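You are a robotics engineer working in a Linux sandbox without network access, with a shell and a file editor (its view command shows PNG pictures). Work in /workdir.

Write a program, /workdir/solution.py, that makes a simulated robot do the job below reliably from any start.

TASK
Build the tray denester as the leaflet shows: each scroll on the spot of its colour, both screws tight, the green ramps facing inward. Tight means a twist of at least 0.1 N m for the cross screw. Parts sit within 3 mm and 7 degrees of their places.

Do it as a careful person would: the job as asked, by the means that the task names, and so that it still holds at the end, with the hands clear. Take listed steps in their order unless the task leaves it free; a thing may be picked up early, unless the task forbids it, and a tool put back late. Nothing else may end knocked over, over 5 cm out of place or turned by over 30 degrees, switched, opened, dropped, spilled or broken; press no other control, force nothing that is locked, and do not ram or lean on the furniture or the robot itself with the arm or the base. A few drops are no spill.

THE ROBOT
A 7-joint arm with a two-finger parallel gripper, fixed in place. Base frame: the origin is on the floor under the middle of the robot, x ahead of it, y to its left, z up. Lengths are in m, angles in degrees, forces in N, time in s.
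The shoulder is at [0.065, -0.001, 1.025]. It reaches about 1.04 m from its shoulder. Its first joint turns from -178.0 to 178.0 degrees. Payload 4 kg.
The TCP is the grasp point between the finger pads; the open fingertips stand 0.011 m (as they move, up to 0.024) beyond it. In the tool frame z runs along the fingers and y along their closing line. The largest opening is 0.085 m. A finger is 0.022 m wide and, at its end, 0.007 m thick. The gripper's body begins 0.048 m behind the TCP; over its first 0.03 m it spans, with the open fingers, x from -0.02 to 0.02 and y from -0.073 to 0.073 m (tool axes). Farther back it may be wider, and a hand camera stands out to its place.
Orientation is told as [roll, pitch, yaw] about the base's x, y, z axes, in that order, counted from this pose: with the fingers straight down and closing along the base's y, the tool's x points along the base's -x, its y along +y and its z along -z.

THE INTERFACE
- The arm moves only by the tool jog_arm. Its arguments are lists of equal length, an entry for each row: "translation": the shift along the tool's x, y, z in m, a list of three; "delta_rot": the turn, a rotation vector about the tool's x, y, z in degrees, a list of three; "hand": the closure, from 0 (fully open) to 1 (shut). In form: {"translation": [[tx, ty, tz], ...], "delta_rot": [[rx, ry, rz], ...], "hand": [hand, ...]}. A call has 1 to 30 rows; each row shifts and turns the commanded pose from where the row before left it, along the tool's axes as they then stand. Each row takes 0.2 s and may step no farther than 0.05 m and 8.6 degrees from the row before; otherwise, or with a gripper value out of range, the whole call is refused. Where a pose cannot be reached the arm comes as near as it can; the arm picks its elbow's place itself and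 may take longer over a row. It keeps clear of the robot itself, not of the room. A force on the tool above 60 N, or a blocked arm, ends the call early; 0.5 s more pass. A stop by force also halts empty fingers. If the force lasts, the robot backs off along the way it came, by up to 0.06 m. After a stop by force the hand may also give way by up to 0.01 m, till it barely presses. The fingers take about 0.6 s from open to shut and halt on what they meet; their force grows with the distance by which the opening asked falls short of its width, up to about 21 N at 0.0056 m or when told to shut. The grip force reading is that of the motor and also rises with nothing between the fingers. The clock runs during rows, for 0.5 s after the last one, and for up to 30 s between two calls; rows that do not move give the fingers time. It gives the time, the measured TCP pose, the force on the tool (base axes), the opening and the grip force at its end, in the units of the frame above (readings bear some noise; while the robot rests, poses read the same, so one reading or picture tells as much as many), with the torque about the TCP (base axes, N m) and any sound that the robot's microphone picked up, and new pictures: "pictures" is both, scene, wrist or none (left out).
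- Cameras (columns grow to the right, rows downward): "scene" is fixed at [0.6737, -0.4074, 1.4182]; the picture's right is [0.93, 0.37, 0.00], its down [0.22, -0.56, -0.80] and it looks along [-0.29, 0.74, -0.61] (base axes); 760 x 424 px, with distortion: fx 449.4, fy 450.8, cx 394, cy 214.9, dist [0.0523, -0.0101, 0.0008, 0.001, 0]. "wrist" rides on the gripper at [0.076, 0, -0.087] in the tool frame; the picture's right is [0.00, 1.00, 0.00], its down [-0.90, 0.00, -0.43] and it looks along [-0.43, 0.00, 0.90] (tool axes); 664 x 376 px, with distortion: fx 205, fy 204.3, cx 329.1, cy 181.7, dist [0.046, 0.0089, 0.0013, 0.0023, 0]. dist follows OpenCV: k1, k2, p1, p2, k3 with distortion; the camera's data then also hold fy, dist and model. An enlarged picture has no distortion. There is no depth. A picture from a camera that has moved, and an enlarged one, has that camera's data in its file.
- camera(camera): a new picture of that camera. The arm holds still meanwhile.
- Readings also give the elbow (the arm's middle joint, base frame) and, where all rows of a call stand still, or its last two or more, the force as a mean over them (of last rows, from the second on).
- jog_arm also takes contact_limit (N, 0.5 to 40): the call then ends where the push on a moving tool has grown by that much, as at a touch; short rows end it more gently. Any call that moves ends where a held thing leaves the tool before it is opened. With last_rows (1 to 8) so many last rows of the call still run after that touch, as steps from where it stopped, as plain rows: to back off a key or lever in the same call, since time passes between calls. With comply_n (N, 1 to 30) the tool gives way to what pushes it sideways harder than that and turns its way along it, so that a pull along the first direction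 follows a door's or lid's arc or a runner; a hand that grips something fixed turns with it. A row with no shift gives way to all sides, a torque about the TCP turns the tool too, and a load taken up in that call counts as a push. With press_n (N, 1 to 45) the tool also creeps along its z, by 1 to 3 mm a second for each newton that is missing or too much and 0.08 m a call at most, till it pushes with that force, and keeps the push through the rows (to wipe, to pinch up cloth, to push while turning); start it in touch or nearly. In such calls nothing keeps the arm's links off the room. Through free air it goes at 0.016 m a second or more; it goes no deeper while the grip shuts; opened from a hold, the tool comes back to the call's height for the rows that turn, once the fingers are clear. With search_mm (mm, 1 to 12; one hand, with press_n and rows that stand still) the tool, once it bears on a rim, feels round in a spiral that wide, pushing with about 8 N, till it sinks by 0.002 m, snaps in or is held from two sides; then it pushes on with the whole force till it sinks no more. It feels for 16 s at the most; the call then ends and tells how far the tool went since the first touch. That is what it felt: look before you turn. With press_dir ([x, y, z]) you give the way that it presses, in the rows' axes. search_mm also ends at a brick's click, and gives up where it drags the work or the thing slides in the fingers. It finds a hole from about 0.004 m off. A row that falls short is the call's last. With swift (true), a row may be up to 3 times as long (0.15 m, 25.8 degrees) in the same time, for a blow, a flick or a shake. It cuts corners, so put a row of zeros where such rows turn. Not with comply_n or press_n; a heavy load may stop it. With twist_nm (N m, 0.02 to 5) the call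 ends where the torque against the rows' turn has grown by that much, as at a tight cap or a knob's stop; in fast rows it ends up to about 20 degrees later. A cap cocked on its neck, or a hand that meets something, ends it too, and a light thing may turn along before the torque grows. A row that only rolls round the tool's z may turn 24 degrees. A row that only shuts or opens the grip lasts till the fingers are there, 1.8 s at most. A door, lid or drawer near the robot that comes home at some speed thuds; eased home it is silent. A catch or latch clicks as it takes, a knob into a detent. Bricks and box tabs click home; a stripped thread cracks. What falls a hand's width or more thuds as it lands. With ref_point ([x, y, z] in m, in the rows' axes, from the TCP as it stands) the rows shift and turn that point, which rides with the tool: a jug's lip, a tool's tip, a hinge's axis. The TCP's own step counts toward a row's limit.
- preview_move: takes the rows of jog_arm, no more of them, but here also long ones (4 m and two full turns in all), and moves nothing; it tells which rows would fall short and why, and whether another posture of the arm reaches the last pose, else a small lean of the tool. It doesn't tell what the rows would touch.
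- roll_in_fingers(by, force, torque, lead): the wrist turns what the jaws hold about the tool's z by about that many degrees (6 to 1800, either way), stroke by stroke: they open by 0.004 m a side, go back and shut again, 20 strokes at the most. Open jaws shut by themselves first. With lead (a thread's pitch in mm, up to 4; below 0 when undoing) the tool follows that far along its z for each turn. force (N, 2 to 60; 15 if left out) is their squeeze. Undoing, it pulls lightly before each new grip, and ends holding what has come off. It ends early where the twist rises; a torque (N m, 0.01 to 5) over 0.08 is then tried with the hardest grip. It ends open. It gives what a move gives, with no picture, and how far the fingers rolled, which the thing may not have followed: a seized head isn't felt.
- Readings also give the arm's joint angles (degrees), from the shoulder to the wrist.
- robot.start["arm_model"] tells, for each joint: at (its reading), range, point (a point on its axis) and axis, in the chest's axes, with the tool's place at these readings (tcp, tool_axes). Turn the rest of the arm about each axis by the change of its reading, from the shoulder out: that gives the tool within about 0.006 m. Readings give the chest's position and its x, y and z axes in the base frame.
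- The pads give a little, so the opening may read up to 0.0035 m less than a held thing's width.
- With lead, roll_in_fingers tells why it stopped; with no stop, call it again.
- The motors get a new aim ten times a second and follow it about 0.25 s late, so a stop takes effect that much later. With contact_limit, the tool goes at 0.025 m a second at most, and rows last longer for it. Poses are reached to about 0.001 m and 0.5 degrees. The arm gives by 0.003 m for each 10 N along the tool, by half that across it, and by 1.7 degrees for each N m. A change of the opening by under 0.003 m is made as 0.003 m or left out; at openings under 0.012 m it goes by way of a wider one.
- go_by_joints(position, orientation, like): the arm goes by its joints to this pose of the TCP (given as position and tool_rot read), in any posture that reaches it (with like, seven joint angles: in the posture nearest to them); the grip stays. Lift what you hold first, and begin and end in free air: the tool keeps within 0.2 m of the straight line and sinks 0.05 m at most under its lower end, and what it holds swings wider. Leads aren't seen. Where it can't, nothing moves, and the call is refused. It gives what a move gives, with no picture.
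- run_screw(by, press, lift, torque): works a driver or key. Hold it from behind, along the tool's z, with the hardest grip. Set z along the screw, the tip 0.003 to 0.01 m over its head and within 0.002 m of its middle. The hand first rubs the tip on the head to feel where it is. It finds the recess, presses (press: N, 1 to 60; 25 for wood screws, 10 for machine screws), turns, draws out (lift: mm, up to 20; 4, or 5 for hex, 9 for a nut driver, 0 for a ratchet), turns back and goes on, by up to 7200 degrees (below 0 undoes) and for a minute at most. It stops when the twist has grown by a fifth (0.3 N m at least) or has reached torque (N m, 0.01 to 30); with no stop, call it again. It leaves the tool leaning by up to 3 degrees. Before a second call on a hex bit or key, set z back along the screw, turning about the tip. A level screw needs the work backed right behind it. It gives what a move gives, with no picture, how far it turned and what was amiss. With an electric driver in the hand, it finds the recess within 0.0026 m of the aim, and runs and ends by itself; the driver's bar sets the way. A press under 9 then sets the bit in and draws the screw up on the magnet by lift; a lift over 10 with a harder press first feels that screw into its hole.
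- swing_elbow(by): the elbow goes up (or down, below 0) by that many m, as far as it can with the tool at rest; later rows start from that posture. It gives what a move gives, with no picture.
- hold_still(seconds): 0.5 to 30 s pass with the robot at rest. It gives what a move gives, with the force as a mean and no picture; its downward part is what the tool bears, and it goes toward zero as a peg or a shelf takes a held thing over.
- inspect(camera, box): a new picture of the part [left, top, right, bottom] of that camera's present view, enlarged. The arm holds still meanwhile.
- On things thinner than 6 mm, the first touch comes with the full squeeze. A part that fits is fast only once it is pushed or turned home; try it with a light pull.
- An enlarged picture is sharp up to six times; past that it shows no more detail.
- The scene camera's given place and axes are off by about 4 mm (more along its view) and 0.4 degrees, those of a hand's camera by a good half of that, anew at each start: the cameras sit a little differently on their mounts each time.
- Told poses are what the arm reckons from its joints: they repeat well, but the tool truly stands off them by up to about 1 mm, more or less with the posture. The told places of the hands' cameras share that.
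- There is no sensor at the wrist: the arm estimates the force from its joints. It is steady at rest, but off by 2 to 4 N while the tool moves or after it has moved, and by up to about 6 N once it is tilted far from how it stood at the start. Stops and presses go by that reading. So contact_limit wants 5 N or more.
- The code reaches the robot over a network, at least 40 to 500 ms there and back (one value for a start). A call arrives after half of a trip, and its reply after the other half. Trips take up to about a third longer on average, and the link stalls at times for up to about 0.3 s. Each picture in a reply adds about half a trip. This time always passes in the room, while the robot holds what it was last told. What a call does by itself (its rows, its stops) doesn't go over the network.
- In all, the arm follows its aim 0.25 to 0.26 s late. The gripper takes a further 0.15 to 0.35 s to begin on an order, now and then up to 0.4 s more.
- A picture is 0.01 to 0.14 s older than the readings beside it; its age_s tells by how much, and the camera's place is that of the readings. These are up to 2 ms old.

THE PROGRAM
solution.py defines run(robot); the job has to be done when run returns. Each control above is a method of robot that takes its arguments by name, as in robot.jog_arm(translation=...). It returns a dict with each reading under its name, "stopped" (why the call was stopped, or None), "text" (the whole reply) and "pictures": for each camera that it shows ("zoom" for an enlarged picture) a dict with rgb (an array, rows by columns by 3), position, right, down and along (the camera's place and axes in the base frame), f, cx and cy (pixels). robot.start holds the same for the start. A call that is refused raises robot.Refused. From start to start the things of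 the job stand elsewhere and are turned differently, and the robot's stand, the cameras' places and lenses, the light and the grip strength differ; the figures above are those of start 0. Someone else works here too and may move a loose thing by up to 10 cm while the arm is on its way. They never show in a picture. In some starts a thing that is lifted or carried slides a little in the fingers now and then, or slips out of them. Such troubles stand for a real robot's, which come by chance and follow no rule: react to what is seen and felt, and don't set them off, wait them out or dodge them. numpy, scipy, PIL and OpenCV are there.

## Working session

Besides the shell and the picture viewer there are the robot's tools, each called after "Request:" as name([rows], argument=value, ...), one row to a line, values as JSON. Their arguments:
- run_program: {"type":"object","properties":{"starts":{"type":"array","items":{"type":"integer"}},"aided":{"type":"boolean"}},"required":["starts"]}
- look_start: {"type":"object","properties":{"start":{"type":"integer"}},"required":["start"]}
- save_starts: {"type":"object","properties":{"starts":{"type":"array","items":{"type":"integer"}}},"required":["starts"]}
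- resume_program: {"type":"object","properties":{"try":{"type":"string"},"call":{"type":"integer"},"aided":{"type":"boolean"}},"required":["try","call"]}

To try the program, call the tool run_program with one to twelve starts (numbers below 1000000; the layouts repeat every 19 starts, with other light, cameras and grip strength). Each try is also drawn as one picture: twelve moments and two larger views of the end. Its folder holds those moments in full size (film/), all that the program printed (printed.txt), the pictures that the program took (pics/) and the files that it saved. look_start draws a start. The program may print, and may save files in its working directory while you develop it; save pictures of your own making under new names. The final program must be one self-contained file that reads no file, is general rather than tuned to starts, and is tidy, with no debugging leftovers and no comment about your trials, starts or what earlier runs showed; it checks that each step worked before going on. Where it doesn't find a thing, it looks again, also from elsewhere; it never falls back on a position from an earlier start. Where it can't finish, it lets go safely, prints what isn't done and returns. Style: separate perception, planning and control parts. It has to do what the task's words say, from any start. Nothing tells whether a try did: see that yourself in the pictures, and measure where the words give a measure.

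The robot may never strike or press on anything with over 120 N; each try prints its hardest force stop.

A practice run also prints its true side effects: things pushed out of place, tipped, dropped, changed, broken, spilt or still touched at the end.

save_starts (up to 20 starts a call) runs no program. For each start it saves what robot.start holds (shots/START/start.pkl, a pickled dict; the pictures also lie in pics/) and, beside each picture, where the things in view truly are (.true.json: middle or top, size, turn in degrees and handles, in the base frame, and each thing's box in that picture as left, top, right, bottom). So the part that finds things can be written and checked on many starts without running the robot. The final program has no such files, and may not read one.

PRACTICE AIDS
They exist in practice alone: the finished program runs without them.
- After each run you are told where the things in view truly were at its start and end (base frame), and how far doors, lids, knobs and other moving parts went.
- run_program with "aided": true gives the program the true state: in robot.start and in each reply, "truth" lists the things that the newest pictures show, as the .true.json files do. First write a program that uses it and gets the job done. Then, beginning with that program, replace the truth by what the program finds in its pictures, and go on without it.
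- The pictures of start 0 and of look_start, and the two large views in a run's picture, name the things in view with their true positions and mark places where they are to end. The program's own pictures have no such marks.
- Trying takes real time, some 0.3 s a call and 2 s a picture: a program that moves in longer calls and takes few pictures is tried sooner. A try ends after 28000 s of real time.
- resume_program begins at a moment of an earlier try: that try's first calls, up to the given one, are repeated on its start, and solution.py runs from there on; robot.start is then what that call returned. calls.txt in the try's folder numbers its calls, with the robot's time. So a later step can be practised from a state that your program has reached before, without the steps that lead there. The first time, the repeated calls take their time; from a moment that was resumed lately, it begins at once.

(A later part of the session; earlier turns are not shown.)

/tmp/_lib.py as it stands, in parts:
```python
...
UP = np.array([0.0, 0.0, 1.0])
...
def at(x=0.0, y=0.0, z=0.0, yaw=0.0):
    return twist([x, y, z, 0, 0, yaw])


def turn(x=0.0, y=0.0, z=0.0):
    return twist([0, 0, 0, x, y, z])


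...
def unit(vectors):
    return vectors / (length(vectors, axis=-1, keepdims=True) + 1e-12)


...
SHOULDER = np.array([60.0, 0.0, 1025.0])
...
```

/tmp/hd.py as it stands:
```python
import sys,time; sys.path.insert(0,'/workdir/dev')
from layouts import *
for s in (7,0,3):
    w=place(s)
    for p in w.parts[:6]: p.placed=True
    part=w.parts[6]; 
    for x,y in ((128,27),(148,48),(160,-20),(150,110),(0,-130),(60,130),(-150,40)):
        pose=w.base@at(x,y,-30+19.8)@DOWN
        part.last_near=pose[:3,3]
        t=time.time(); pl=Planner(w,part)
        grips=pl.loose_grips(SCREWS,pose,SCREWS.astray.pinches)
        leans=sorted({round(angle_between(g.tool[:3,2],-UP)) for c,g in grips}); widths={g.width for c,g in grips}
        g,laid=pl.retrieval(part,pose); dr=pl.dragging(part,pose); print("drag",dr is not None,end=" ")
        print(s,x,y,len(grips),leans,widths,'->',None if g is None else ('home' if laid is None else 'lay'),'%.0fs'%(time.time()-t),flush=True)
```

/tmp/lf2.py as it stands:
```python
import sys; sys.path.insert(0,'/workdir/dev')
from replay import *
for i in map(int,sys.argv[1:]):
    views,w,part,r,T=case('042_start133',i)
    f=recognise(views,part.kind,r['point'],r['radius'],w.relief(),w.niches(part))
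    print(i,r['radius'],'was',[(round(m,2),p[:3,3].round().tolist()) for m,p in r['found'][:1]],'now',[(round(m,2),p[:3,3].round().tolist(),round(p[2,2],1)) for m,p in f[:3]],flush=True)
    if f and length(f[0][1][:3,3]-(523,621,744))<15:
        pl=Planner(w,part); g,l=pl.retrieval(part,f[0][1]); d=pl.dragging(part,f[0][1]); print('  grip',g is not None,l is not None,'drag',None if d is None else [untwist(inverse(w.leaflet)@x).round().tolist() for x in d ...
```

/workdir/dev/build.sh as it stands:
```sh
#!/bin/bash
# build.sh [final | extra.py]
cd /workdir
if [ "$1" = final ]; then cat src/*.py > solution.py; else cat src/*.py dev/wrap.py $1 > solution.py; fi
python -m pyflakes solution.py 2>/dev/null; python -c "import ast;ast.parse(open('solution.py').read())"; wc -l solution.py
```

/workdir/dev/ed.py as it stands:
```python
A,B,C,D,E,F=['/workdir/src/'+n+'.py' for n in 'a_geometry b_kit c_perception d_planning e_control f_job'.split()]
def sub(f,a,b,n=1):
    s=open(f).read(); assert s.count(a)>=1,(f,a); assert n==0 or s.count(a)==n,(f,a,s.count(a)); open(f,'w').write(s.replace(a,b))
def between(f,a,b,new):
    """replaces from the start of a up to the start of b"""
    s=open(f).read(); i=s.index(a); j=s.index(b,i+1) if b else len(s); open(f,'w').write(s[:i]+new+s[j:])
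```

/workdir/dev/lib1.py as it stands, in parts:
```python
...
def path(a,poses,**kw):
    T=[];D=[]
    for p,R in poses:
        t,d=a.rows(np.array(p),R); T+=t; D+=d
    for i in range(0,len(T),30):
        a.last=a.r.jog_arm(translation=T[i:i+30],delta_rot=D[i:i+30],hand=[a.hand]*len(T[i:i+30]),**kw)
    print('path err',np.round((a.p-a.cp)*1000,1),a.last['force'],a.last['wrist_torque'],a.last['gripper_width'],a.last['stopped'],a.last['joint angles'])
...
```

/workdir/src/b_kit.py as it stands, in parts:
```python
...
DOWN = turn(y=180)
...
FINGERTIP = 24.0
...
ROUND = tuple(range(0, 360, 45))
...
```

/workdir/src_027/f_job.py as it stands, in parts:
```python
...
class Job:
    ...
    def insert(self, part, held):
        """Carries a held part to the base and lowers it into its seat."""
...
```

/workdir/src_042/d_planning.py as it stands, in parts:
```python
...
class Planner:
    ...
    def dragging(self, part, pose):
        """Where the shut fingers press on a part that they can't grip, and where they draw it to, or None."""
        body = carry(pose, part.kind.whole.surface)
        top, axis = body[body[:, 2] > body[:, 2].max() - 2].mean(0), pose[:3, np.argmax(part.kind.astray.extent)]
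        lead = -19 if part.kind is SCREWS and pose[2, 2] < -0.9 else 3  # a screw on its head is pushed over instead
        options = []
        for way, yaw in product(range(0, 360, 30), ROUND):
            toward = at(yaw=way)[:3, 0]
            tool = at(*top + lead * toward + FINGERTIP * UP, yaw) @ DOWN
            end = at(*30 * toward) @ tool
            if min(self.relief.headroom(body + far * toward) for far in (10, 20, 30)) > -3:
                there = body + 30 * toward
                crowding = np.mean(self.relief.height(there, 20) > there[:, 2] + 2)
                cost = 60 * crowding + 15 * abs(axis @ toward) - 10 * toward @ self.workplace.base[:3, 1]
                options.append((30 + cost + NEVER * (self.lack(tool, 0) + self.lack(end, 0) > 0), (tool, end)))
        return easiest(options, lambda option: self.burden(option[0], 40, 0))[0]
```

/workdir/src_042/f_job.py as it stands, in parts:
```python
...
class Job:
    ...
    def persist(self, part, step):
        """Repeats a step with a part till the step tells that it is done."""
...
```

```bash
cd /workdir; python - <<'E'
import sys; sys.path.insert(0,'dev')
from ed import *
sub(D,"""        options = []
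        for way, yaw in product(range(0, 360, 30), ROUND):
            toward = at(yaw=way)[:3, 0]
            tool = at(*top + lead * toward + FINGERTIP * UP, yaw) @ DOWN
""","""        options, hinge = [], unit(np.cross(UP, SHOULDER - top))
        for way, yaw, lean in product(range(0, 360, 30), ROUND, (0, 12, 24)):
            toward = at(yaw=way)[:3, 0]
            tool = at(*top + lead * toward) @ turn(*lean * hinge) @ at(z=FINGERTIP, yaw=yaw) @ DOWN
""")
sub(D,"cost = 60 * crowding + 15 * abs(axis @ toward) - 10 * toward @ self.workplace.base[:3, 1]","cost = lean + 60 * crowding + 15 * abs(axis @ toward) - 10 * toward @ self.workplace.base[:3, 1]")
E
time python /tmp/lf2.py 104; python /tmp/hd.py 2>&1 | head -21
```

```text
104 90 was [(np.float64(0.06), [511.0, 599.0, 738.0])] now [(np.float64(0.65), [529.0, 614.0, 741.0], np.float64(0.3)), (np.float64(0.64), [529.0, 615.0, 740.0], np.float64(0.3)), (np.float64(0.64), [529.0, 615.0, 740.0], np.float64(0.3))]
  grip False False drag [[-62.0, -21.0, 31.0, -116.0, -110.0, -21.0], [-71.0, -50.0, 31.0, -116.0, -110.0, -21.0]]
drag True 7 128 27 126 [0, 9, 18, 27, 36, 45, 54, 63] {6} -> None 2s
drag True 7 148 48 168 [0, 9, 18, 27, 36, 45, 54] {6} -> None 3s
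drag True 7 160 -20 166 [0, 9, 18, 27, 36, 45, 54] {6} -> None 3s
drag True 7 150 110 118 [0, 9, 18, 27] {6} -> None 2s
drag True 7 0 -130 0 [] set() -> None 2s
drag True 7 60 130 66 [9, 18, 27, 36, 45] {6} -> None 2s
drag True 7 -150 40 152 [0, 9, 18, 27, 36, 45] {6} -> None 2s
drag True 0 128 27 116 [0, 9, 18, 27, 36, 45] {6} -> lay 3s
drag True 0 148 48 116 [0, 9, 18, 27] {6} -> None 2s
drag True 0 160 -20 18 [0, 9, 18, 36] {6} -> None 1s
drag True 0 150 110 34 [9, 18, 27] {6} -> None 1s
drag True 0 0 -130 0 [] set() -> None 2s
drag True 0 60 130 0 [] set() -> None 2s
drag True 0 -150 40 142 [0, 9, 18, 27, 36] {6} -> None 2s
drag True 3 128 27 126 [0, 9, 18, 27, 36, 45, 54, 63] {6} -> None 3s
drag True 3 148 48 178 [0, 9, 18, 27, 36, 45, 54, 63] {6} -> None 4s
drag False 3 160 -20 18 [0, 9, 18, 36] {6} -> None 1s
drag False 3 150 110 0 [] set() -> None 2s
drag True 3 0 -130 0 [] set() -> None 2s
drag False 3 60 130 0 [] set() -> None 1s
drag True 3 -150 40 152 [0, 9, 18, 27, 36, 45] {6} -> None 2s
real	0m27.683s
user	0m27.535s
sys	0m0.318s
```

```bash
cd /workdir; awk 'length>120{print FILENAME": "FNR}' src/*.py; dev/build.sh "dev/x_trace.py"; wc -l solution.py
```

```text
2457 solution.py
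2457 solution.py
```

Request:
run_program(starts=[133], aided=true)

```text
start 133: the program ran to its end; ended at 1575 s after 602 calls; force stops 0; side effects: none; picture: runs/043_start133/film.png
truly, at the start (base frame, m): blue scroll middle [0.107, 0.606, 0.784], turned -45.0 degrees; blue scroll middle [0.248, 0.467, 0.784], turned -45.0 degrees; yellow scroll middle [0.154, 0.56, 0.784], turned -45.0 degrees; yellow scroll middle [0.201, 0.513, 0.784], turned -45.0 degrees; guide rod middle [0.156, 0.656, 0.813], turned -45.0 degrees; guide rod middle [0.203, 0.61, 0.813], turned -45.0 degrees; guide rod middle [0.25, 0.563, 0.813], turned -45.0 degrees; guide rod middle [0.297, 0.517, 0.813], turned -45.0 degrees; bearing bar middle [0.547, 0.17, 0.772], turned -51.0 degrees; end guide middle [0.66, 0.141, 0.795], turned -51.0 degrees; bearing bar middle [0.634, 0.063, 0.772], turned -51.0 degrees; end guide middle [0.704, 0.087, 0.795], turned -51.0 degrees; top frame middle [0.32, 0.682, 0.757], turned -53.0 degrees; cross screw middle [0.581, 0.238, 0.771], turned -51.0 degrees; cross screw middle [0.616, 0.196, 0.771], turned -51.0 degrees; parts board middle [0.202, 0.561, 0.75], turned -45.0 degrees
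truly, at the end (base frame, m): blue scroll middle [0.418, 0.418, 0.794], turned -43.0 degrees; blue scroll middle [0.565, 0.452, 0.794], turned -45.0 degrees; yellow scroll middle [0.474, 0.362, 0.794], turned -45.0 degrees; yellow scroll middle [0.509, 0.508, 0.794], turned -45.0 degrees; guide rod middle [0.397, 0.453, 0.84], turned -45.0 degrees; guide rod middle [0.51, 0.34, 0.841], turned -45.0 degrees; guide rod middle [0.473, 0.53, 0.841], turned -45.0 degrees; guide rod middle [0.586, 0.416, 0.841], turned -45.0 degrees; bearing bar middle [0.537, 0.48, 0.81], turned 134.0 degrees; end guide middle [0.435, 0.491, 0.805], turned 135.0 degrees; bearing bar middle [0.446, 0.39, 0.81], turned 134.0 degrees; end guide middle [0.548, 0.378, 0.805], turned -45.0 degrees; top frame middle [0.491, 0.435, 0.899], turned -45.0 degrees; cross screw middle [0.537, 0.48, 0.809], turned 84.0 degrees; cross screw middle [0.446, 0.39, 0.809], turned 81.0 degrees; leaflet middle [0.642, 0.652, 0.873], turned -43.0 degrees
The blue scroll: it isn't where it was.
real 1564 s, robot 1575 s, placed 15, pictures 157
```

```bash
cd /workdir; grep -B6 -A14 '^>>' runs/043_start133/log.txt | cut -c1-200 | head -60; ls dev; grep -l -i resum dev/*; cat dev/wrap.py
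```

```text
105 t249  go<travel [107.9, 606.2, 856.7] [0.1, 0.0, -9.6] w48.3 F [0.2, -2.7, 1.9] j [-19, 64, 16, 66, 74]   
   fit look_at BLUE pic 39 sup 0.05 d [3.8, -1.4, -0.0, 0.0, 0.0, 0.0] at [109.2, 603.1, 760.2]
107 t254  go<travel [195.8, 537.5, 982.9] [-0.1, 0.0, -104.0] w48.3 F [-1.5, -2.4, -0.5] j [0, 67, 0, 76, 0]   
   fit sight BOARD pic 40 sup 0.96 d [-0.0, 0.0, -0.0, 0.0, 0.0, -0.0] at [202.5, 562.1, 740.2]
   fit sight BOARD pic 40 sup 0.39 d [3.8, -1.9, -0.0, 0.0, -0.0, -4.2] at [279.1, 486.1, 740.2]
   fit sight BOARD pic 40 sup 0.50 d [7.4, -2.1, -0.0, 0.0, 0.0, 4.0] at [133.8, 630.1, 740.2]
>> The blue scroll: it isn't where it was.
   Tz 0.09
110 t259  go<move [195.8, 537.4, 1022.8] [-0.1, 0.1, -104.0] w48.3 F [-1.4, -1.4, 0.1] j [0, 61, 0, 83, 0]   
111 t260  open_to<search [195.7, 537.3, 1022.6] [-0.1, 0.0, -104.0] w85.3 F [-1.4, -1.3, 0.0] j [0, 61, 0, 83, 0]   
112 t262  go<travel [196.4, 538.0, 983.6] [-0.1, 0.1, -104.0] w85.3 F [-1.2, -4.2, 0.6] j [1, 66, -1, 76, 1]   
   fit sight BOARD pic 41 sup 0.97 d [1.5, -1.4, 0.0, -0.0, 0.0, -0.0] at [202.6, 563.0, 740.2]
   fit sight BOARD pic 41 sup 0.44 d [-0.6, -3.0, 0.0, -0.0, 0.0, -4.1] at [275.0, 491.2, 740.2]
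   fit sight BOARD pic 41 sup 0.07 d [-11.6, 7.4, -0.0, -0.0, -0.0, 4.6] at [89.8, 593.4, 740.2]
114 t269  go<travel [593.0, 130.9, 984.0] [0.1, 0.2, -166.2] w85.3 F [-1.5, -3.5, 0.6] j [21, 69, -12, 76, 9]   
   fit sight BOARD pic 42 sup 0.95 d [0.3, -4.0, -0.0, 0.0, -0.0, -0.1] at [618.2, 138.4, 740.2]
116 t276  go<travel [159.8, 577.4, 952.9] [0.2, 0.1, 150.6] w85.3 F [-1.7, -0.6, -0.7] j [24, 62, -16, 78, -98]   
118 t281  go<travel [112.3, 665.9, 953.1] [0.1, -0.2, -94.5] w85.3 F [-0.5, -2.0, 0.9] j [1, 30, -1, 92, 0]   
120 t287  go<travel [51.3, 585.0, 953.0] [0.0, 0.0, 20.5] w85.3 F [-1.2, -1.4, -0.1] j [-21, 61, 15, 77, 100]   
   REC blue scroll pic 43 r135 0.85 [157, 574, 784] ax[0.01, -0.0, 1.0] off1 ; 0.85 [156, 574, 785] ax[-0.01, 0.04, 1.0] off1
122 t321  go<travel [128.7, 562.5, 953.4] [0.0, 0.1, -97.3] w85.3 F [-1.3, -1.3, -1.0] j [5, 67, -3, 73, 2]   
build.sh
dbg.py
drops.py
drv.py
drv_back.py
drv_fit.py
drv_fit2.py
drv_fit3.py
drv_held.pkl
drv_held.py
ed.py
ev.py
held_all.py
held_test.py
heldstat.py
layouts.pkl
layouts.py
lib0.py
lib1.py
meas.py
mlog.py
mont.py
ov.py
pics.py
plan_test.py
replay.py
screw_r.py
screw_rec.py
stand_test.py
state.py
stray_test.py
swingstat.py
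t68.py
t81.py
tipstat.py
tr.py
tries.py
way_test.py
wrap.py
x_drops.py
x_near.py
x_sab.py
x_tq.py
x_trace.py
dev/state.py
dev/wrap.py


# ---------------- development wrapper (not part of the final program)
import pickle as _pk, time as _tm, traceback as _tb, sys as _sys
_LOG = []; _N = [0]; _OUT = []
def _note(*a):
    _OUT.append(' '.join(str(x) for x in a))
_print = print
def print(*a):
    _note('>>', *a); _print(*a)
_fit = fit
_NAMES = {id(v): k for k, v in list(globals().items()) if isinstance(v, Shape)}
_NAMES.update({id(k.shape): c.upper() for c, k in SCROLLS.items()})
def fit(view, shape, guess, spread, search=(), frame=None):
    pose, support = _fit(view, shape, guess, spread, search, frame)
    if _sys._getframe(1).f_code.co_name == 'fit_held': return pose, support
    fr = guess if frame is None else frame
    d = untwist(inverse(fr) @ pose @ inverse(guess) @ fr)
    _note('   fit', _sys._getframe(1).f_code.co_name, _NAMES.get(id(shape)), 'pic', _N[0] - 1, 'sup %.2f' % support, 'd', np.round(d, 1).tolist(), 'at', np.round(pose[:3, 3], 1).tolist())
    _LOG[-1]['fits'].append((_NAMES.get(id(shape)), pose, support, guess, view.camera, view.tool, view.opening))
    return pose, support
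_fit_held = fit_held
def fit_held(view, kind, guess, play):
    pose, support = _fit_held(view, kind, guess, play)
    fr = view.tool @ at(z=14)
    d = untwist(inverse(fr) @ pose @ inverse(guess) @ fr)
    _note('   held', _sys._getframe(2).f_code.co_name, kind.name, 'pic', _N[0] - 1, 'sup %.2f' % support, 'd', np.round(d, 1).tolist(), 'at', np.round(pose[:3, 3], 1).tolist())
    _LOG[-1]['fits'].append((_NAMES.get(id(kind.whole)), pose, support, guess, view.camera, view.tool, view.opening))
    return pose, support
class _Robot:
    def __init__(s, r): s.r = r; s.start = r.start; s.Refused = r.Refused; s.k = 0; s.last = r.start
    def __getattr__(s, name):
        def call(**kw):
            if s.last['time'] - s.start['time'] > 3200: raise SystemError('time cap')
            r = getattr(s.r, name)(**kw); s.k += 1
            if name in ('camera', 'inspect'):
                pic = dict(list(r['pictures'].values())[0])
                pic['jpg'] = cv2.imencode('.jpg', pic.pop('rgb'), [cv2.IMWRITE_JPEG_QUALITY, 95])[1]
                _LOG.append(dict(pic=pic, call=s.k, cam=kw['camera'], fits=[], truth=r.get('truth'), position=s.last['position'], tool_rot=s.last['tool_rot'], width=s.last['gripper_width'])); _N[0] += 1
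            else:
                s.last = r
                f = _sys._getframe(2); st = []
                while f and len(st) < 3 and f.f_code.co_name != 'build': st.append(f.f_code.co_name); f = f.f_back
                _note(s.k, 't%.0f' % r['time'], name if name != 'jog_arm' else '', '<'.join(x for x in st if x != 'follow'), np.round(np.array(r['position']) * 1000, 1).tolist(), r['tool_rot'], 'w%.1f' % (r['gripper_width'] * 1000), 'F', r['force'], 'j', [int(x) for x in r['joint angles'][2:]], ('STOP ' + r['stopped'][:110]) if r['stopped'] else '', ('SOUND ' + str(r['sound'])) if r.get('sound') else '', ('rolled %s' % r['fingers rolled']) if 'fingers rolled' in r else '')
                if name == "hold_still": _OUT[-1] = '   Tz %s' % r['wrist_torque'][2]
            return r
        return call
_run = run; _init = Job.__init__; _JOB = []
def _jinit(self, robot):
    _init(self, robot); _JOB.append(self)
    if 'RESUME' in globals(): RESUME(self)
Job.__init__ = _jinit
def run(robot):
    t = _tm.time()
    try: _run(_Robot(robot))
    except Exception: print(_tb.format_exc())
    finally:
        j = _JOB[-1]
        if j.workplace.base is not None: _note("base", np.round(untwist(j.workplace.base), 3).tolist(), 'mount', np.round(untwist(j.scout.eyes.mount), 3).tolist())
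        _pk.dump(_LOG, open('log.pkl', 'wb')); open('log.txt', 'w').write('\n'.join(_OUT) + '\n')
        _print('real %.0f s, robot %.0f s, placed %d, pictures %d' % (_tm.time() - t, j.arm.reading['time'], sum(p.placed for p in j.workplace.parts), _N[0]))
_einit = Eyes.__init__
def _e(self, arm):
    if 'wrist' not in (arm.reading.get('pictures') or {}): arm.reading = dict(arm.reading, pictures={'wrist': arm.robot.r.camera(camera='wrist')['pictures']['wrist']})
    _einit(self, arm)
Eyes.__init__ = _e
```

```bash
cd /workdir; cat dev/state.py; tail -1 runs/042_start133/log.txt; cat dev/build.sh
```

```text
"""state.py RUN RECPIC [HELDPIC] -> prints a RESUME function"""
import sys; sys.path.insert(0,'/workdir/dev')
from replay import *
run=sys.argv[1]; L=load(run); b,leaf,hp,ps=L[int(sys.argv[2])+2]['rec']['state']
u=lambda p:'None' if p is None else 'twist(%s)'%np.round(untwist(p),4).tolist()
mount=open(f'/workdir/runs/{run}/log.txt').read().strip().split('mount ')[-1]
print('\ndef RESUME(job):\n    w = job.workplace; w.base, w.leaflet = %s, %s; job.scout.eyes.mount = twist(%s)'%(u(b),u(leaf),mount))
print('    for h, p in zip(w.holders, [%s]): h.pose = p'%', '.join(map(u,hp)))
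print('    for p, (rest, placed, near) in zip(w.parts + [w.driver], [%s]): p.rest, p.placed, p.last_near = rest, placed, near'%', '.join('(%s, %s, %s)'%(u(r),pl,'None' if n is None else 'np.array(%s)'%np.round(n,1).tolist()) for r,pl,n in ps))
if len(sys.argv)>3: f=L[int(sys.argv[3])]['fits'][0]; print('HELD =',u(inverse(f[5])@f[3]))
base [491.741, 434.658, 770.301, 0.0, -0.001, -45.102] mount [75.42, 1.311, -84.422, -19.851, -19.905, 88.386]
#!/bin/bash
# build.sh [final | extra.py]
cd /workdir
if [ "$1" = final ]; then cat src/*.py > solution.py; else cat src/*.py dev/wrap.py $1 > solution.py; fi
python -m pyflakes solution.py 2>/dev/null; python -c "import ast;ast.parse(open('solution.py').read())"; wc -l solution.py
```

```bash
cd /workdir; python dev/state.py 042_start133 72 > dev/x_res.py; cat >> dev/x_res.py <<'E'
    job.scout.get_bearings = lambda: None
    w.parts = w.parts  # keep all
    def build():
        job.persist(w.parts[6], job.fit_part)
    job.build = build
E
cat dev/x_res.py | cut -c1-200; dev/build.sh "dev/x_trace.py dev/x_res.py"
```

```text
def RESUME(job):
    w = job.workplace; w.base, w.leaflet = twist([491.7407, 434.6582, 770.3006, 0.0003, -0.0008, -45.1018]), twist([569.8013, 591.4974, 740.3018, 0.0003, -0.0008, -42.1018]); job.scout.eyes.mount = tw
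    for h, p in zip(w.holders, [twist([202.2931, 561.7624, 740.3002, 0.0001, 0.0, -44.6763]), twist([618.0382, 138.5303, 740.3001, 0.0003, -0.0003, -51.2284]), twist([320.2337, 682.7722, 740.2993, -0.
    for p, (rest, placed, near) in zip(w.parts + [w.driver], [(twist([100.0258, -34.2407, 20.0356, -0.0292, -0.0074, 0.0001]), True, None), (twist([33.6053, -34.2951, 20.0642, -0.0127, 0.0138, -0.0024
    job.scout.get_bearings = lambda: None
    w.parts = w.parts  # keep all
    def build():
        job.persist(w.parts[6], job.fit_part)
    job.build = build
2467 solution.py
```

Request:
resume_program(try="042_start133", call=199, aided=true)

```text
start 133: the program ran to its end; ended at 3681 s after 624 calls; force stops 0; side effects: none; picture: runs/044_start133/film.png
truly, at the start (base frame, m): blue scroll middle [0.107, 0.606, 0.784], turned -45.0 degrees; blue scroll middle [0.248, 0.467, 0.784], turned -45.0 degrees; yellow scroll middle [0.154, 0.56, 0.784], turned -45.0 degrees; yellow scroll middle [0.201, 0.513, 0.784], turned -45.0 degrees; guide rod middle [0.156, 0.656, 0.813], turned -45.0 degrees; guide rod middle [0.203, 0.61, 0.813], turned -45.0 degrees; guide rod middle [0.25, 0.563, 0.813], turned -45.0 degrees; guide rod middle [0.297, 0.517, 0.813], turned -45.0 degrees; bearing bar middle [0.547, 0.17, 0.772], turned -51.0 degrees; end guide middle [0.66, 0.141, 0.795], turned -51.0 degrees; bearing bar middle [0.634, 0.063, 0.772], turned -51.0 degrees; end guide middle [0.704, 0.087, 0.795], turned -51.0 degrees; top frame middle [0.32, 0.682, 0.757], turned -53.0 degrees; cross screw middle [0.581, 0.238, 0.771], turned -51.0 degrees; cross screw middle [0.616, 0.196, 0.771], turned -51.0 degrees; parts board middle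 [0.202, 0.561, 0.75], turned -45.0 degrees
truly, at the end (base frame, m): blue scroll middle [0.418, 0.418, 0.794], turned -45.0 degrees; blue scroll middle [0.565, 0.451, 0.794], turned -44.0 degrees; yellow scroll middle [0.474, 0.362, 0.794], turned -45.0 degrees; yellow scroll middle [0.508, 0.508, 0.794], turned -44.0 degrees; guide rod middle [0.156, 0.656, 0.813], turned -45.0 degrees; guide rod middle [0.203, 0.61, 0.813], turned -45.0 degrees; guide rod middle [0.25, 0.563, 0.813], turned -45.0 degrees; guide rod middle [0.297, 0.517, 0.813], turned -45.0 degrees; bearing bar middle [0.537, 0.479, 0.81], turned 135.0 degrees; end guide middle [0.66, 0.141, 0.795], turned -51.0 degrees; bearing bar middle [0.445, 0.39, 0.81], turned 135.0 degrees; end guide middle [0.704, 0.087, 0.795], turned -51.0 degrees; top frame middle [0.32, 0.682, 0.757], turned -53.0 degrees; cross screw middle [0.495, 0.615, 0.744], turned 157.0 degrees; cross screw middle [0.616, 0.195, 0.771], turned -51.0 degrees; leaflet middle [0.642, 0.652, 0.873], turned -43.0 degrees
 it.
Traceback (most recent call last):
  File "solution.py", line 2423, in run
    try: _run(_Robot(robot))
         ~~~~^^^^^^^^^^^^^^^
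  File "solution.py", line 2362, in run
    job.build()
    ~~~~~~~~~^^
  File "solution.py", line 2466, in build
    job.persist(w.parts[6], job.fit_part)
    ~~~~~~~~~~~^^^^^^^^^^^^^^^^^^^^^^^^^^
  File "solution.py", line 2456, in _p
    _note('== PART', (self.workplace.parts + [self.workplace.driver]).index(part), part.kind.name, 'call', self.arm.robot.k); _per(self, part, step)
                                                                                                                              ~~~~^^^^^^^^^^^^^^^^^^
  File "solution.py", line 2202, in persist
    if step(part):
       ~~~~^^^^^^
  File "solution.py", line 2226, in fit_part
    pose = scout.find(part)
  File "solution.py", line 2035, in find
    return part.kind.astray.righted(self.search(part))
                                    ~~~~~~~~~~~^^^^^^
  File "solution.py", line 2017, in search
    guesses = [pose for merit, pose in self.survey(part, point, radius, radius)[1] if merit > 0.4]
                                       ~~~~~~~~~~~^^^^^^^^^^^^^^^^^^^^^^^^^^^^^
  File "solution.py", line 2001, in survey
    self.stand_back(pose)
    ~~~~~~~~~~~~~~~^^^^^^
  File "solution.py", line 1865, in stand_back
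    self.travel(within_reach(planner.skimming([pose], hand_points(round(self.arm.opening)), 15)[0]))
    ~~~~~~~~~~~^^^^^^^^^^^^^^^^^^^^^^^^^^^^^^^^^^^^^^^^^^^^^^^^^^^^^^^^^^^^^^^^^^^^^^^^^^^^^^^^^^^^^
  File "solution.py", line 1842, in travel
    arm.go(Planner(self.workplace).way(arm.aim, goal, arm.roll, arm.opening))
    ~~~~~~^^^^^^^^^^^^^^^^^^^^^^^^^^^^^^^^^^^^^^^^^^^^^^^^^^^^^^^^^^^^^^^^^^^
  File "solution.py", line 1747, in go
    stopped = self.follow(poses, **options)
  File "solution.py", line 1739, in follow
    stopped = self.call("jog_arm", poses[batch[-1]], translation=(rows[batch, :3] / 1000).tolist(),
  File "solution.py", line 1719, in call
    self.reading = getattr(self.robot, name)(**arguments)
                   ~~~~~~~~~~~~~~~~~~~~~~~~~^^^^^^^^^^^^^
  File "solution.py", line 2402, in call
    if s.last['time'] - s.start['time'] > 3200: raise SystemError('time cap')
                                                ^^^^^^^^^^^^^^^^^^^^^^^^^^^^^
SystemError: time cap

real 3046 s, robot 3681 s, placed 6, pictures 240
```

```bash
cd /workdir; grep '^>>\|REC\|PLAN\|drag\|grasp\|close_on\|release\|SOUND' runs/044_start133/log.txt | cut -c1-170 | head -120
```

```text
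   REC cross screw pic 2 r90 0.58 [473, 396, 804] ax[0.7, 0.7, -0.15] off238 ; 0.54 [533, 480, 819] ax[0.49, -0.14, -0.86] off160
   REC cross screw pic 5 r25 0.43 [448, 393, 818] ax[-0.43, -0.4, -0.81] off251 ; 0.41 [448, 387, 819] ax[-0.27, 0.43, -0.86] off257
   REC cross screw pic 8 r25 0.45 [538, 475, 818] ax[-0.18, 0.44, -0.88] off165 ; 0.39 [539, 481, 820] ax[-0.22, -0.29, -0.93] off160
   REC cross screw pic 11 r90 0.30 [676, 492, 741] ax[-0.5, 0.71, 0.5] off200 ; 0.28 [654, 512, 741] ax[-0.48, 0.55, 0.68] off170
   REC cross screw pic 14 r90 0.65 [523, 622, 744] ax[-0.6, 0.79, 0.15] off1 ; 0.65 [522, 623, 746] ax[-0.52, 0.7, -0.5] off3
   REC cross screw pic 17 r25 0.62 [523, 621, 744] ax[-0.62, 0.75, 0.23] off1 ; 0.61 [523, 622, 744] ax[-0.61, 0.77, 0.2] off1
   PLAN cross screw none base-rel [-101, 153, -28, -4, -77, -5]
50 t739  open_to<drag [433.3, 584.5, 954.3] [0.1, -0.1, -11.4] w0.0 F [-0.6, -2.8, -0.5] j [7, 9, -6, 103, 111]   
52 t748  feel<drag [509.5, 617.2, 772.2] [-3.9, 23.7, -135.5] w0.0 F [0.9, -3.7, 1.0] j [18, 60, -27, 36, 8] STOP stopped in row 12: the force on the tool changed by as m
53 t749  drag<retrieve [509.6, 617.6, 772.2] [-3.9, 23.9, -135.5] w0.0 F [0.3, -4.4, 3.2] j [18, 60, -27, 35, 8]   
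54 t752  drag<retrieve [484.2, 602.0, 769.2] [-3.9, 23.7, -135.5] w0.0 F [-0.5, -0.9, 0.7] j [17, 68, -27, 31, 9]   
   REC cross screw pic 22 r90 0.73 [511, 619, 743] ax[0.19, 0.18, -0.97] off6 ; 0.68 [509, 618, 744] ax[0.08, 0.15, -0.99] off7
   REC cross screw pic 25 r25 0.61 [514, 614, 744] ax[-0.65, 0.74, 0.16] off1 ; 0.60 [514, 614, 744] ax[-0.65, 0.74, 0.18] off0
   PLAN cross screw none base-rel [-101, 142, -27, -2, -81, -3]
75 t850  open_to<drag [425.6, 588.4, 953.7] [0.0, -0.1, -10.9] w0.0 F [-0.3, -1.3, 0.1] j [2, 10, -2, 103, 111]   
77 t857  feel<drag [503.3, 617.0, 774.3] [12.3, 1.8, -44.8] w0.0 F [-3.5, -2.7, 6.5] j [2, 38, -2, 59, 81]   
78 t858  drag<retrieve [503.0, 616.5, 774.0] [12.1, 1.8, -44.8] w0.0 F [-2.3, -2.1, 3.2] j [2, 38, -2, 60, 81]   
79 t860  drag<retrieve [473.6, 615.2, 770.3] [12.0, 1.7, -44.9] w0.0 F [-0.6, -3.2, 0.4] j [2, 45, -2, 55, 79]   
   REC cross screw pic 30 r90 0.74 [501, 614, 742] ax[0.08, 0.93, -0.37] off3 ; 0.74 [501, 613, 743] ax[0.16, 0.89, -0.43] off2
   REC cross screw pic 33 r25 0.64 [501, 611, 745] ax[0.23, 0.95, 0.19] off1 ; 0.63 [501, 611, 745] ax[0.22, 0.95, 0.2] off1
   PLAN cross screw none base-rel [-113, 123, -28, -40, -72, -49]
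101 t964  open_to<drag [421.9, 591.4, 953.6] [0.0, -0.1, -10.9] w0.0 F [-0.3, -2.4, -0.1] j [2, 9, -1, 103, 110]   
103 t970  feel<drag [501.9, 613.3, 774.6] [9.9, -6.9, -0.8] w0.0 F [-0.2, -2.0, 1.8] j [1, 39, -1, 59, 126] STOP stopped in row 12: the force on the tool changed by as mu
104 t971  drag<retrieve [501.9, 613.7, 774.4] [10.1, -7.0, -0.8] w0.0 F [0.0, -2.8, 4.4] j [1, 39, -1, 59, 126]   
105 t974  drag<retrieve [528.2, 597.0, 771.0] [9.9, -6.9, -0.8] w0.0 F [-1.7, -1.3, -0.1] j [0, 38, -1, 60, 128]   
   REC cross screw pic 38 r90 0.72 [507, 607, 744] ax[-0.23, -0.4, -0.88] off3 ; 0.72 [506, 607, 744] ax[-0.21, -0.41, -0.89] off3
   REC cross screw pic 41 r25 0.62 [508, 611, 743] ax[0.4, 0.87, -0.3] off2 ; 0.62 [508, 611, 742] ax[0.41, 0.87, -0.28] off2
   PLAN cross screw none base-rel [-110, 127, -25, -64, -92, -47]
>> The cross screw: the fingers can't get at it.
   REC cross screw pic 46 r90 0.70 [506, 608, 744] ax[-0.11, -0.4, -0.91] off3 ; 0.70 [509, 611, 744] ax[0.35, 0.81, -0.48] off2
   REC cross screw pic 49 r25 0.58 [508, 610, 743] ax[0.45, 0.87, 0.2] off1 ; 0.58 [508, 610, 743] ax[0.45, 0.87, 0.2] off1
   REC cross screw pic 52 r25 0.39 [412, 649, 767] ax[-0.19, 0.0, -0.98] off105 ; 0.38 [411, 650, 768] ax[0.09, -0.21, -0.97] off107
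   REC cross screw pic 55 r90 0.08 [511, 638, 742] ax[-0.73, 0.48, 0.48] off29 ; 0.08 [525, 632, 740] ax[-0.44, 0.85, 0.29] off29
   REC cross screw pic 58 r90 0.64 [408, 649, 766] ax[0.47, 0.0, -0.88] off108 ; 0.55 [408, 648, 764] ax[0.48, -0.02, -0.87] off108
   REC cross screw pic 61 r25 0.44 [408, 648, 766] ax[0.47, 0.17, -0.86] off108 ; 0.43 [408, 649, 765] ax[0.46, 0.21, -0.86] off109
   REC cross screw pic 64 r90 0.24 [642, 523, 742] ax[-0.46, 0.49, 0.74] off160 ; 0.23 [613, 544, 751] ax[0.52, -0.46, 0.71] off125
   REC cross screw pic 67 r90 0.63 [444, 552, 745] ax[0.71, 0.68, -0.16] off86 ; 0.60 [326, 588, 767] ax[-0.22, -0.38, -0.9] off184
   REC cross screw pic 70 r25 0.08 [467, 569, 838] ax[0.74, -0.67, 0.11] off110 ; 0.00 [464, 575, 840] ax[0.0, 0.0, -1.0] off111
   REC cross screw pic 73 r25 0.40 [326, 588, 766] ax[-0.28, -0.31, -0.91] off183 ; 0.39 [323, 587, 767] ax[0.14, -0.3, -0.94] off187
   REC cross screw pic 76 r90 0.54 [539, 475, 819] ax[-0.28, 0.44, -0.85] off158 ; 0.54 [538, 475, 819] ax[-0.22, 0.48, -0.85] off157
   REC cross screw pic 79 r25 0.44 [534, 480, 819] ax[0.44, -0.19, -0.88] off152 ; 0.42 [534, 480, 819] ax[0.46, -0.13, -0.88] off153
   REC cross screw pic 82 r90 0.55 [450, 409, 788] ax[0.12, -0.18, -0.98] off213 ; 0.54 [450, 411, 791] ax[0.13, -0.15, -0.98] off213
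   REC cross screw pic 85 r25 0.46 [448, 393, 817] ax[-0.35, -0.43, -0.84] off237 ; 0.44 [448, 393, 817] ax[-0.32, -0.43, -0.84] off237
   REC cross screw pic 88 r25 0.15 [493, 520, 751] ax[0.31, 0.0, -0.95] off92 ; 0.15 [489, 515, 751] ax[-0.1, -0.54, -0.83] off97
   PLAN cross screw none base-rel [-110, 126, -29, -49, -67, -60]
243 t1708  open_to<drag [442.5, 553.4, 954.0] [0.0, 0.1, -14.5] w0.0 F [-3.1, -1.7, 0.3] j [-2, 27, 1, 93, 109]   
246 t1720  feel<drag [505.5, 614.7, 774.7] [-11.7, -1.7, 135.5] w0.0 F [-1.1, -3.4, 0.4] j [18, 37, -19, 62, -91] STOP stopped in row 12: the force on the tool changed by
247 t1721  drag<retrieve [505.4, 614.8, 774.6] [-11.9, -1.7, 135.5] w0.0 F [-0.5, -3.9, 2.7] j [18, 38, -19, 61, -91]   
248 t1724  drag<retrieve [479.0, 629.4, 772.6] [-11.7, -1.7, 135.5] w0.0 F [-2.2, -0.9, -1.1] j [18, 39, -18, 61, -94]   
   REC cross screw pic 93 r90 0.72 [499, 622, 744] ax[0.1, 0.13, -0.99] off8 ; 0.70 [496, 617, 744] ax[0.32, 0.86, -0.39] off2
   REC cross screw pic 96 r25 0.60 [496, 616, 743] ax[0.38, 0.85, -0.36] off2 ; 0.57 [496, 614, 745] ax[0.44, 0.88, 0.17] off1
   REC cross screw pic 99 r25 0.42 [409, 649, 765] ax[0.47, 0.12, -0.87] off95 ; 0.38 [411, 650, 767] ax[0.09, -0.14, -0.99] off94
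   REC cross screw pic 102 r90 0.14 [505, 635, 740] ax[0.59, 0.72, 0.36] off23 ; 0.13 [505, 634, 741] ax[0.58, 0.72, 0.38] off22
   REC cross screw pic 105 r90 0.63 [409, 649, 765] ax[0.46, 0.1, -0.88] off95 ; 0.56 [413, 650, 767] ax[0.18, -0.68, 0.71] off92
   REC cross screw pic 108 r25 0.34 [413, 649, 766] ax[-0.22, -0.03, -0.97] off92 ; 0.32 [410, 651, 766] ax[0.09, -0.22, -0.97] off95
   REC cross screw pic 111 r90 0.28 [649, 517, 742] ax[-0.55, 0.61, 0.57] off182 ; 0.24 [640, 519, 743] ax[-0.82, 0.15, 0.56] off174
   REC cross screw pic 114 r90 0.64 [445, 551, 744] ax[0.69, 0.71, -0.17] off81 ; 0.61 [408, 649, 764] ax[0.57, 0.02, -0.82] off95
   REC cross screw pic 117 r25 0.32 [458, 570, 752] ax[-0.24, -0.09, -0.97] off59 ; 0.04 [469, 570, 831] ax[0.64, -0.75, 0.17] off101
   REC cross screw pic 120 r25 0.42 [408, 649, 766] ax[0.47, 0.11, -0.88] off96 ; 0.39 [411, 647, 765] ax[-0.07, 0.45, -0.89] off92
   REC cross screw pic 123 r90 0.55 [539, 480, 820] ax[-0.32, -0.17, -0.93] off161 ; 0.54 [539, 480, 820] ax[-0.3, -0.2, -0.93] off161
   REC cross screw pic 126 r25 0.42 [534, 480, 819] ax[0.41, -0.24, -0.88] off159 ; 0.40 [539, 481, 819] ax[-0.22, -0.29, -0.93] off160
   REC cross screw pic 129 r90 0.57 [449, 410, 790] ax[0.07, -0.15, -0.99] off215 ; 0.56 [449, 410, 791] ax[0.06, -0.17, -0.98] off215
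   REC cross screw pic 132 r25 0.44 [448, 393, 818] ax[-0.34, -0.44, -0.83] off239 ; 0.43 [442, 392, 819] ax[0.41, -0.26, -0.87] off241
   PLAN cross screw lay w6/19 lean27 base-rel [-123, 122, -24, -65, -95, -45]
361 t2334  feel<grasp [494.0, 612.0, 767.0] [0.1, 27.1, -113.7] w19.1 F [-0.4, -1.8, 0.6] j [-9, 67, 1, 25, 14]   
362 t2335  open_to<close_on [493.9, 611.9, 767.1] [0.1, 27.1, -113.7] w10.5 F [-0.1, -2.0, 0.7] j [-9, 67, 1, 25, 14]   
363 t2336  open_to<grasp [493.9, 611.9, 767.1] [0.1, 27.1, -113.7] w19.5 F [-0.1, -2.0, 0.4] j [-9, 67, 1, 25, 14]   
>> The cross screw: the fingers didn't close on it.
   REC cross screw pic 137 r90 0.69 [496, 617, 743] ax[0.34, 0.82, -0.47] off3 ; 0.68 [494, 613, 746] ax[-0.07, -0.48, -0.87] off3
   REC cross screw pic 140 r25 0.61 [496, 616, 742] ax[0.33, 0.89, -0.32] off3 ; 0.61 [496, 616, 742] ax[0.38, 0.89, -0.27] off2
   REC cross screw pic 143 r25 0.43 [409, 649, 766] ax[0.48, 0.12, -0.87] off96 ; 0.37 [411, 647, 765] ax[-0.09, 0.45, -0.89] off92
   REC cross screw pic 146 r90 0.08 [494, 645, 740] ax[0.58, 0.72, 0.39] off30 ; 0.08 [493, 646, 740] ax[0.65, 0.67, 0.35] off31
   REC cross screw pic 149 r90 0.31 [350, 662, 760] ax[0.25, 0.01, -0.97] off153 ; 0.30 [350, 662, 759] ax[0.19, 0.0, -0.98] off153
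   REC cross screw pic 152 r90 0.26 [635, 528, 744] ax[-0.53, 0.51, 0.68] off165 ; 0.26 [639, 525, 744] ax[-0.52, 0.46, 0.72] off170
   REC cross screw pic 155 r90 0.64 [444, 552, 744] ax[0.67, 0.72, -0.18] off81 ; 0.62 [326, 585, 768] ax[-0.44, -0.03, -0.9] off173
   REC cross screw pic 158 r25 0.07 [468, 570, 834] ax[0.68, -0.71, 0.16] off104 ; 0.06 [465, 574, 827] ax[-0.28, -0.36, -0.89] off97
   REC cross screw pic 161 r25 0.36 [326, 588, 766] ax[-0.08, -0.41, -0.91] off173 ; 0.32 [326, 585, 767] ax[0.11, 0.65, 0.75] off173
   REC cross screw pic 164 r90 0.54 [539, 475, 819] ax[-0.26, 0.43, -0.86] off165 ; 0.53 [540, 481, 821] ax[-0.29, -0.26, -0.92] off161
   REC cross screw pic 167 r25 0.43 [539, 481, 818] ax[-0.26, -0.28, -0.92] off160 ; 0.42 [539, 480, 819] ax[-0.3, -0.19, -0.94] off161
   REC cross screw pic 170 r25 0.38 [449, 393, 819] ax[-0.43, -0.38, -0.82] off239 ; 0.31 [449, 393, 819] ax[0.51, 0.41, 0.75] off239
   REC cross screw pic 173 r90 0.46 [447, 410, 796] ax[0.02, -0.21, -0.98] off217 ; 0.43 [448, 412, 793] ax[0.16, -0.12, -0.98] off214
   REC cross screw pic 176 r25 0.41 [448, 393, 818] ax[-0.31, -0.46, -0.83] off239 ; 0.40 [447, 387, 819] ax[-0.15, 0.4, -0.9] off245
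   PLAN cross screw none base-rel [1, 70, 57, 117, -113, 23]
>> The cross screw: the fingers can't get at it.
   REC cross screw pic 181 r90 0.58 [473, 395, 801] ax[0.72, 0.68, -0.17] off228 ; 0.58 [474, 395, 801] ax[0.72, 0.68, -0.17] off228
   REC cross screw pic 184 r25 0.45 [448, 387, 819] ax[-0.27, 0.44, -0.85] off245 ; 0.44 [447, 387, 819] ax[-0.28, 0.41, -0.87] off245
   REC cross screw pic 187 r25 0.44 [539, 475, 818] ax[-0.22, 0.41, -0.88] off164 ; 0.44 [539, 481, 818] ax[-0.24, -0.28, -0.93] off160
   REC cross screw pic 190 r90 0.28 [673, 495, 742] ax[-0.52, 0.61, 0.6] off215 ; 0.26 [665, 496, 741] ax[-0.87, 0.26, 0.41] off208
   REC cross screw pic 193 r90 0.72 [494, 613, 745] ax[-0.09, -0.47, -0.88] off3 ; 0.70 [494, 613, 745] ax[-0.11, -0.45, -0.89] off3
   REC cross screw pic 196 r25 0.58 [496, 617, 744] ax[0.29, 0.85, -0.45] off2 ; 0.57 [495, 616, 745] ax[0.33, 0.85, -0.42] off1
   REC cross screw pic 199 r25 0.39 [412, 649, 768] ax[-0.22, 0.02, -0.98] off93 ; 0.38 [411, 647, 765] ax[-0.03, 0.44, -0.9] off92
   REC cross screw pic 202 r90 0.49 [589, 429, 784] ax[-0.21, -0.0, -0.98] off212 ; 0.49 [589, 429, 784] ax[-0.2, -0.0, -0.98] off212
   REC cross screw pic 205 r25 0.23 [560, 404, 742] ax[-0.51, 0.79, -0.34] off218 ; 0.20 [566, 406, 742] ax[-0.58, 0.72, -0.37] off219
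   REC cross screw pic 208 r90 0.66 [492, 611, 746] ax[0.27, -0.2, -0.94] off6 ; 0.63 [325, 585, 767] ax[0.17, 0.05, -0.98] off174
   REC cross screw pic 211 r25 0.60 [496, 617, 742] ax[0.34, 0.91, -0.22] off2 ; 0.60 [496, 617, 741] ax[0.38, 0.91, -0.19] off3
   REC cross screw pic 214 r25 0.34 [327, 585, 767] ax[0.06, 0.64, 0.76] off172 ; 0.33 [326, 585, 767] ax[0.06, 0.65, 0.75] off173
   REC cross screw pic 217 r90 0.55 [536, 308, 741] ax[0.46, -0.73, -0.51] off142 ; 0.52 [537, 310, 744] ax[-0.66, 0.67, 0.35] off142
   REC cross screw pic 220 r25 0.26 [538, 309, 743] ax[0.69, -0.72, -0.04] off141 ; 0.26 [537, 308, 746] ax[0.68, -0.66, -0.32] off140
   REC cross screw pic 223 r90 0.51 [446, 386, 819] ax[-0.09, 0.5, -0.86] off246 ; 0.51 [442, 391, 819] ax[0.5, -0.15, -0.85] off242
   REC cross screw pic 226 r25 0.42 [442, 391, 819] ax[0.46, -0.13, -0.88] off242 ; 0.42 [446, 386, 819] ax[-0.12, 0.48, -0.87] off245
   PLAN cross screw none base-rel [8, -66, 57, -17, -148, -5]
>> The cross screw: the fingers can't get at it.
   REC cross screw pic 231 r90 0.53 [442, 391, 819] ax[0.47, -0.22, -0.86] off242 ; 0.53 [448, 393, 819] ax[-0.35, -0.38, -0.86] off239
   REC cross screw pic 234 r25 0.43 [447, 387, 818] ax[-0.19, 0.43, -0.88] off245 ; 0.43 [442, 391, 818] ax[0.42, -0.22, -0.88] off241
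   REC cross screw pic 237 r25 0.45 [534, 479, 819] ax[0.46, -0.16, -0.87] off160 ; 0.43 [534, 479, 818] ax[0.45, -0.05, -0.89] off159
>> Traceback (most recent call last):
```

```bash
cd /workdir; sed -n '/^def core_of/,/^def recognise/p' src/c_perception.py; sed -n '/^def fit(/,/^def spot/p' src/c_perception.py | head -90
```

```text
def core_of(shape):
    """Some points well inside a shape."""
    offsets = some(shape.surface, 40) - shape.middle
    return shape.middle + np.sign(offsets) * np.maximum(abs(offsets) - 4, 0)


def sweep(view, tint, grid, levels, blur):
    """What a view shows at each point of a stack of grids: edges in eight directions, and a tint."""
    field = capped(view.grain_field(blur, grid.mean((0, 1)) + 30 * UP))
    layers = np.dstack([field, view.mask(tint[0]) - 0.5 if tint else 0 * field[..., 0]])
    stack = np.array([view.sample(100 * layers, grid + level * UP) for level in levels])
    weights = [(np.cos(angle), np.sin(angle), 0) for angle in np.arange(8) * np.pi / 4] + [(0, 0, 2)]
    return [np.int16(stack @ np.float32(weight)) for weight in weights]


def hunt(views, kind, point, radius, relief):
    """Poses in which a part may lie within `radius` of a point, the likeliest first."""
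    astray, shape, cell = kind.astray, kind.astray.likenesses[0], kind.astray.cell
    margin = length(shape.outline - shape.middle, axis=1).max() + 2 * cell
    wide, high = int(2 * radius / cell), int((95 if kind is FRAMES else 52) / cell)
    steps = np.arange(wide + 2 * margin / cell + 1) * cell - radius - margin
    grid = np.stack(np.meshgrid(steps + point[0], steps + point[1], [BENCH_HEIGHT - 2 * cell]), -1)[:, :, 0]
    levels = np.arange(high + margin / cell + 1) * 2 * cell
    stacks = [sweep(view, astray.tint, grid, levels, 0.6 * cell) for view in views]
    ground, core = relief.height(grid) - grid[..., 2], core_of(shape)

    def cells(pose, points):
        return np.round((carry(pose, points[:, :3]) + (margin, margin, 0)) / (cell, cell, 2 * cell)).astype(int)

    found = []
    for attitude in astray.attitudes:
        pose, score = shape.resting(attitude), np.zeros((high, wide, wide), np.int16)
        for view, stack in zip(views, stacks):
            relative = inverse(view.camera) @ at(*point[:2], BENCH_HEIGHT + 20) @ pose
            eye = inverse(relative)[:3, 3]
            edges = some(shape.edges(eye), 150)
            edges = some(edges[~shape.contains(sight_lines(edges, eye)[:, ::2]).any(1)], 50)
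            across = view.traces(edges, relative)[1]
            probes = list(zip(np.round(np.arctan2(across[:, 1], across[:, 0]) * 8 / np.pi).astype(int) % 8,
                              cells(pose, edges)))
            if astray.tint:
                probes += [(8, place) for place in cells(pose, some(np.vstack(astray.tint[1]), 20))]
            for layer, (x, y, z) in probes:
                score += stack[layer][z:z + high, y:y + wide, x:x + wide]
        lowest = np.max([ground[y:y + wide, x:x + wide] - levels[z + 1] for x, y, z in cells(pose, core)], axis=0)
        sunk = levels[:high, None, None] < lowest
        sunk[1] &= carry(pose, core)[:, 2].max() > 20  # what lies flat on the bench may reach under the base
        score[sunk] = 0
        for _ in range(3):
            z, y, x = np.unravel_index(score.argmax(), score.shape)
            found.append((score[z, y, x], at(*grid[y, x] + (margin, margin, levels[z])) @ pose))
            near = int(20 / cell)
            score[:, max(y - near, 0):y + near, max(x - near, 0):x + near] = 0
    poses = np.array([pose for _, pose in sorted(found, key=lambda item: -item[0])])
    features = np.c_[(poses[:, :3, :3] * astray.extent).reshape(-1, 9), carry(poses, shape.middle[None])[:, 0]]
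    return list(poses[thinned(features, 5 * cell)])


def merits(views, shape, tint, trials, blur):
    """How well views bear out a shape at each of some poses that are near the first; 1 is the most."""
    total, counts = 0.0, []
    for view in views:
        edges = view.visible_edges(shape, inverse(view.camera) @ trials[0])
        if len(edges) >= 20:
            score = view.agreement(edges, trials, capped(view.grain_field(blur, trials[0, :3, 3])))
            score += 0.3 * view.sample(view.blot, carry(trials, some(edges, 40)[:, :3])).mean(1)
            if tint:
                inside = carry(trials, some(np.vstack(tint[1]), 40)[:, :3])
                score = 0.7 * score + 0.3 * (2 * view.sample(view.mask(tint[0]), inside).mean(1) - 1)
            total = total + len(edges) * score
            counts.append(len(edges))
    if len(counts) < 2:
        return np.zeros(len(trials))
    return total / max(sum(counts), 0.35 * len(views) * len(shape.edges(np.array([300.0, 0, 300]))))


def polish(views, astray, pose, play=None):
    """The merit of that pose near this one which views bear out best for a part, and the pose.

    With `play`, the part stands in a niche: it can only shift and tilt a little about its foot.
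    """
    levers = np.sqrt(np.sum(np.square(astray.extent)) - np.square(astray.extent))
    cell = min(astray.cell, 4)
    spread = cell * np.r_[1, 1, 1, np.degrees(1 / np.maximum(levers, 4))]
    pivot, tint = at(*astray.likenesses[0].middle), astray.tint
    if play is not None:
        spread, pivot, tint = np.array([1, 1, 0, 3 * play[3], 3 * play[4], play[5]]), at(), None
    dice, results = np.random.default_rng(0), []
    for shape in astray.likenesses:
        for share in (1.5, 1, 1, 0.6, 0.6, 0.4, 0.3):
            changes = np.vstack([np.zeros(6), dice.normal(size=(250, 6)) * spread * share])
            trials = pose @ pivot @ twist(changes) @ inverse(pivot)
            scores = merits(views, shape, tint, trials, cell * (0.6 if share > 0.5 else 0.3))
            pose = trials[scores.argmax()]
        results.append(scores.max())
    return np.mean(results), pose


def recognise(views, kind, point, radius, relief, niches):
def fit(view, shape, guess, spread, search=(), frame=None):
    """The pose near `guess` at which a shape meets the picture, and the support for it.

    `spread` and `search` are shifts and turns along the axes of `frame` (the shape's own if left
    out): how freely the fit may move, and the values that are tried first.
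    """
    frame = guess if frame is None else frame
    own = inverse(frame) @ guess
    starts = [frame]
    if len(search):
        step = max(1.0, min(np.diff(np.unique(search[0])), default=1.0))
        ranked = view.rank(shape, guess, frame @ twist(list(product(*search))) @ own, 0.5 * step)
        probe, starts = shape.outline[::1 + len(shape.outline) // 12], []
        for trial in ranked[:300]:
            gaps = (length(carry(trial, probe) - carry(start @ own, probe), axis=1).max() for start in starts)
            if len(starts) < 3 and all(gap > 2.5 * step for gap in gaps):
                starts.append(trial @ inverse(own))
    results = []
    for start in starts:
        seen = inverse(view.camera) @ start
        values = adjust([view], shape, lambda v: [seen @ twist(v) @ own], spread, (2.0, 1.2, 0.8, 0.6))
        pose = start @ twist(values) @ own
        results.append((pose, view.support(shape, pose)))
    return max(results, key=lambda result: result[1])


def fit_held(view, kind, guess, play):
    """The pose of a part that was at `guess` between the pads and may have slid down there, and the support for it."""
    def weighed(pose, support):
        x, _, z = carry(inverse(view.tool) @ pose, kind.whole.surface).T
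        support *= ((abs(x) < 12) & (z < FINGERTIP)).any()  # it has to reach in between the pads
        if kind.colour:
            inside = carry(pose, np.vstack(kind.astray.tint[1])[:, :3])[None]
            seen = view.inside(view.project(inside))
            support *= min(1.0, 0.15 + view.sample(view.mask(kind.colour), inside)[seen].sum() / max(seen.sum(), 1))
        return pose, support

    pads = view.tool @ at(z=14)
    crept = (span(14, 2), span(2, 2), span(14, 2), [0], span(8, 2), [0]) if kind is DRIVERS else ()
    pose, support = weighed(*fit(view, kind.whole, guess, play, crept, pads))
    if support < 0.85:
        pads = pads @ turn(y=np.degrees(np.arctan2(-pads[2, 0], -pads[2, 2])))
        search, needed = (span(1, 1), [0], span(6, 1), [0], span(9, 1), [0]), support + 0.12
        for pitch, far in product((0, -18, 18), (3, 15, 27)):
            slid = pads @ turn(y=pitch) @ at(z=far) @ inverse(pads) @ guess
            other, other_support = weighed(*fit(view, kind.whole, slid, (0.3, 0.7, 2, 0.7, 3, 0.7), search, pads))
            if other_support > needed + 0.003 * abs(pitch):
                pose, support, needed = other, other_support, other_support
    return pose, support


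def spot(view, pattern, around, radius, yaws, cell=3.0):
```

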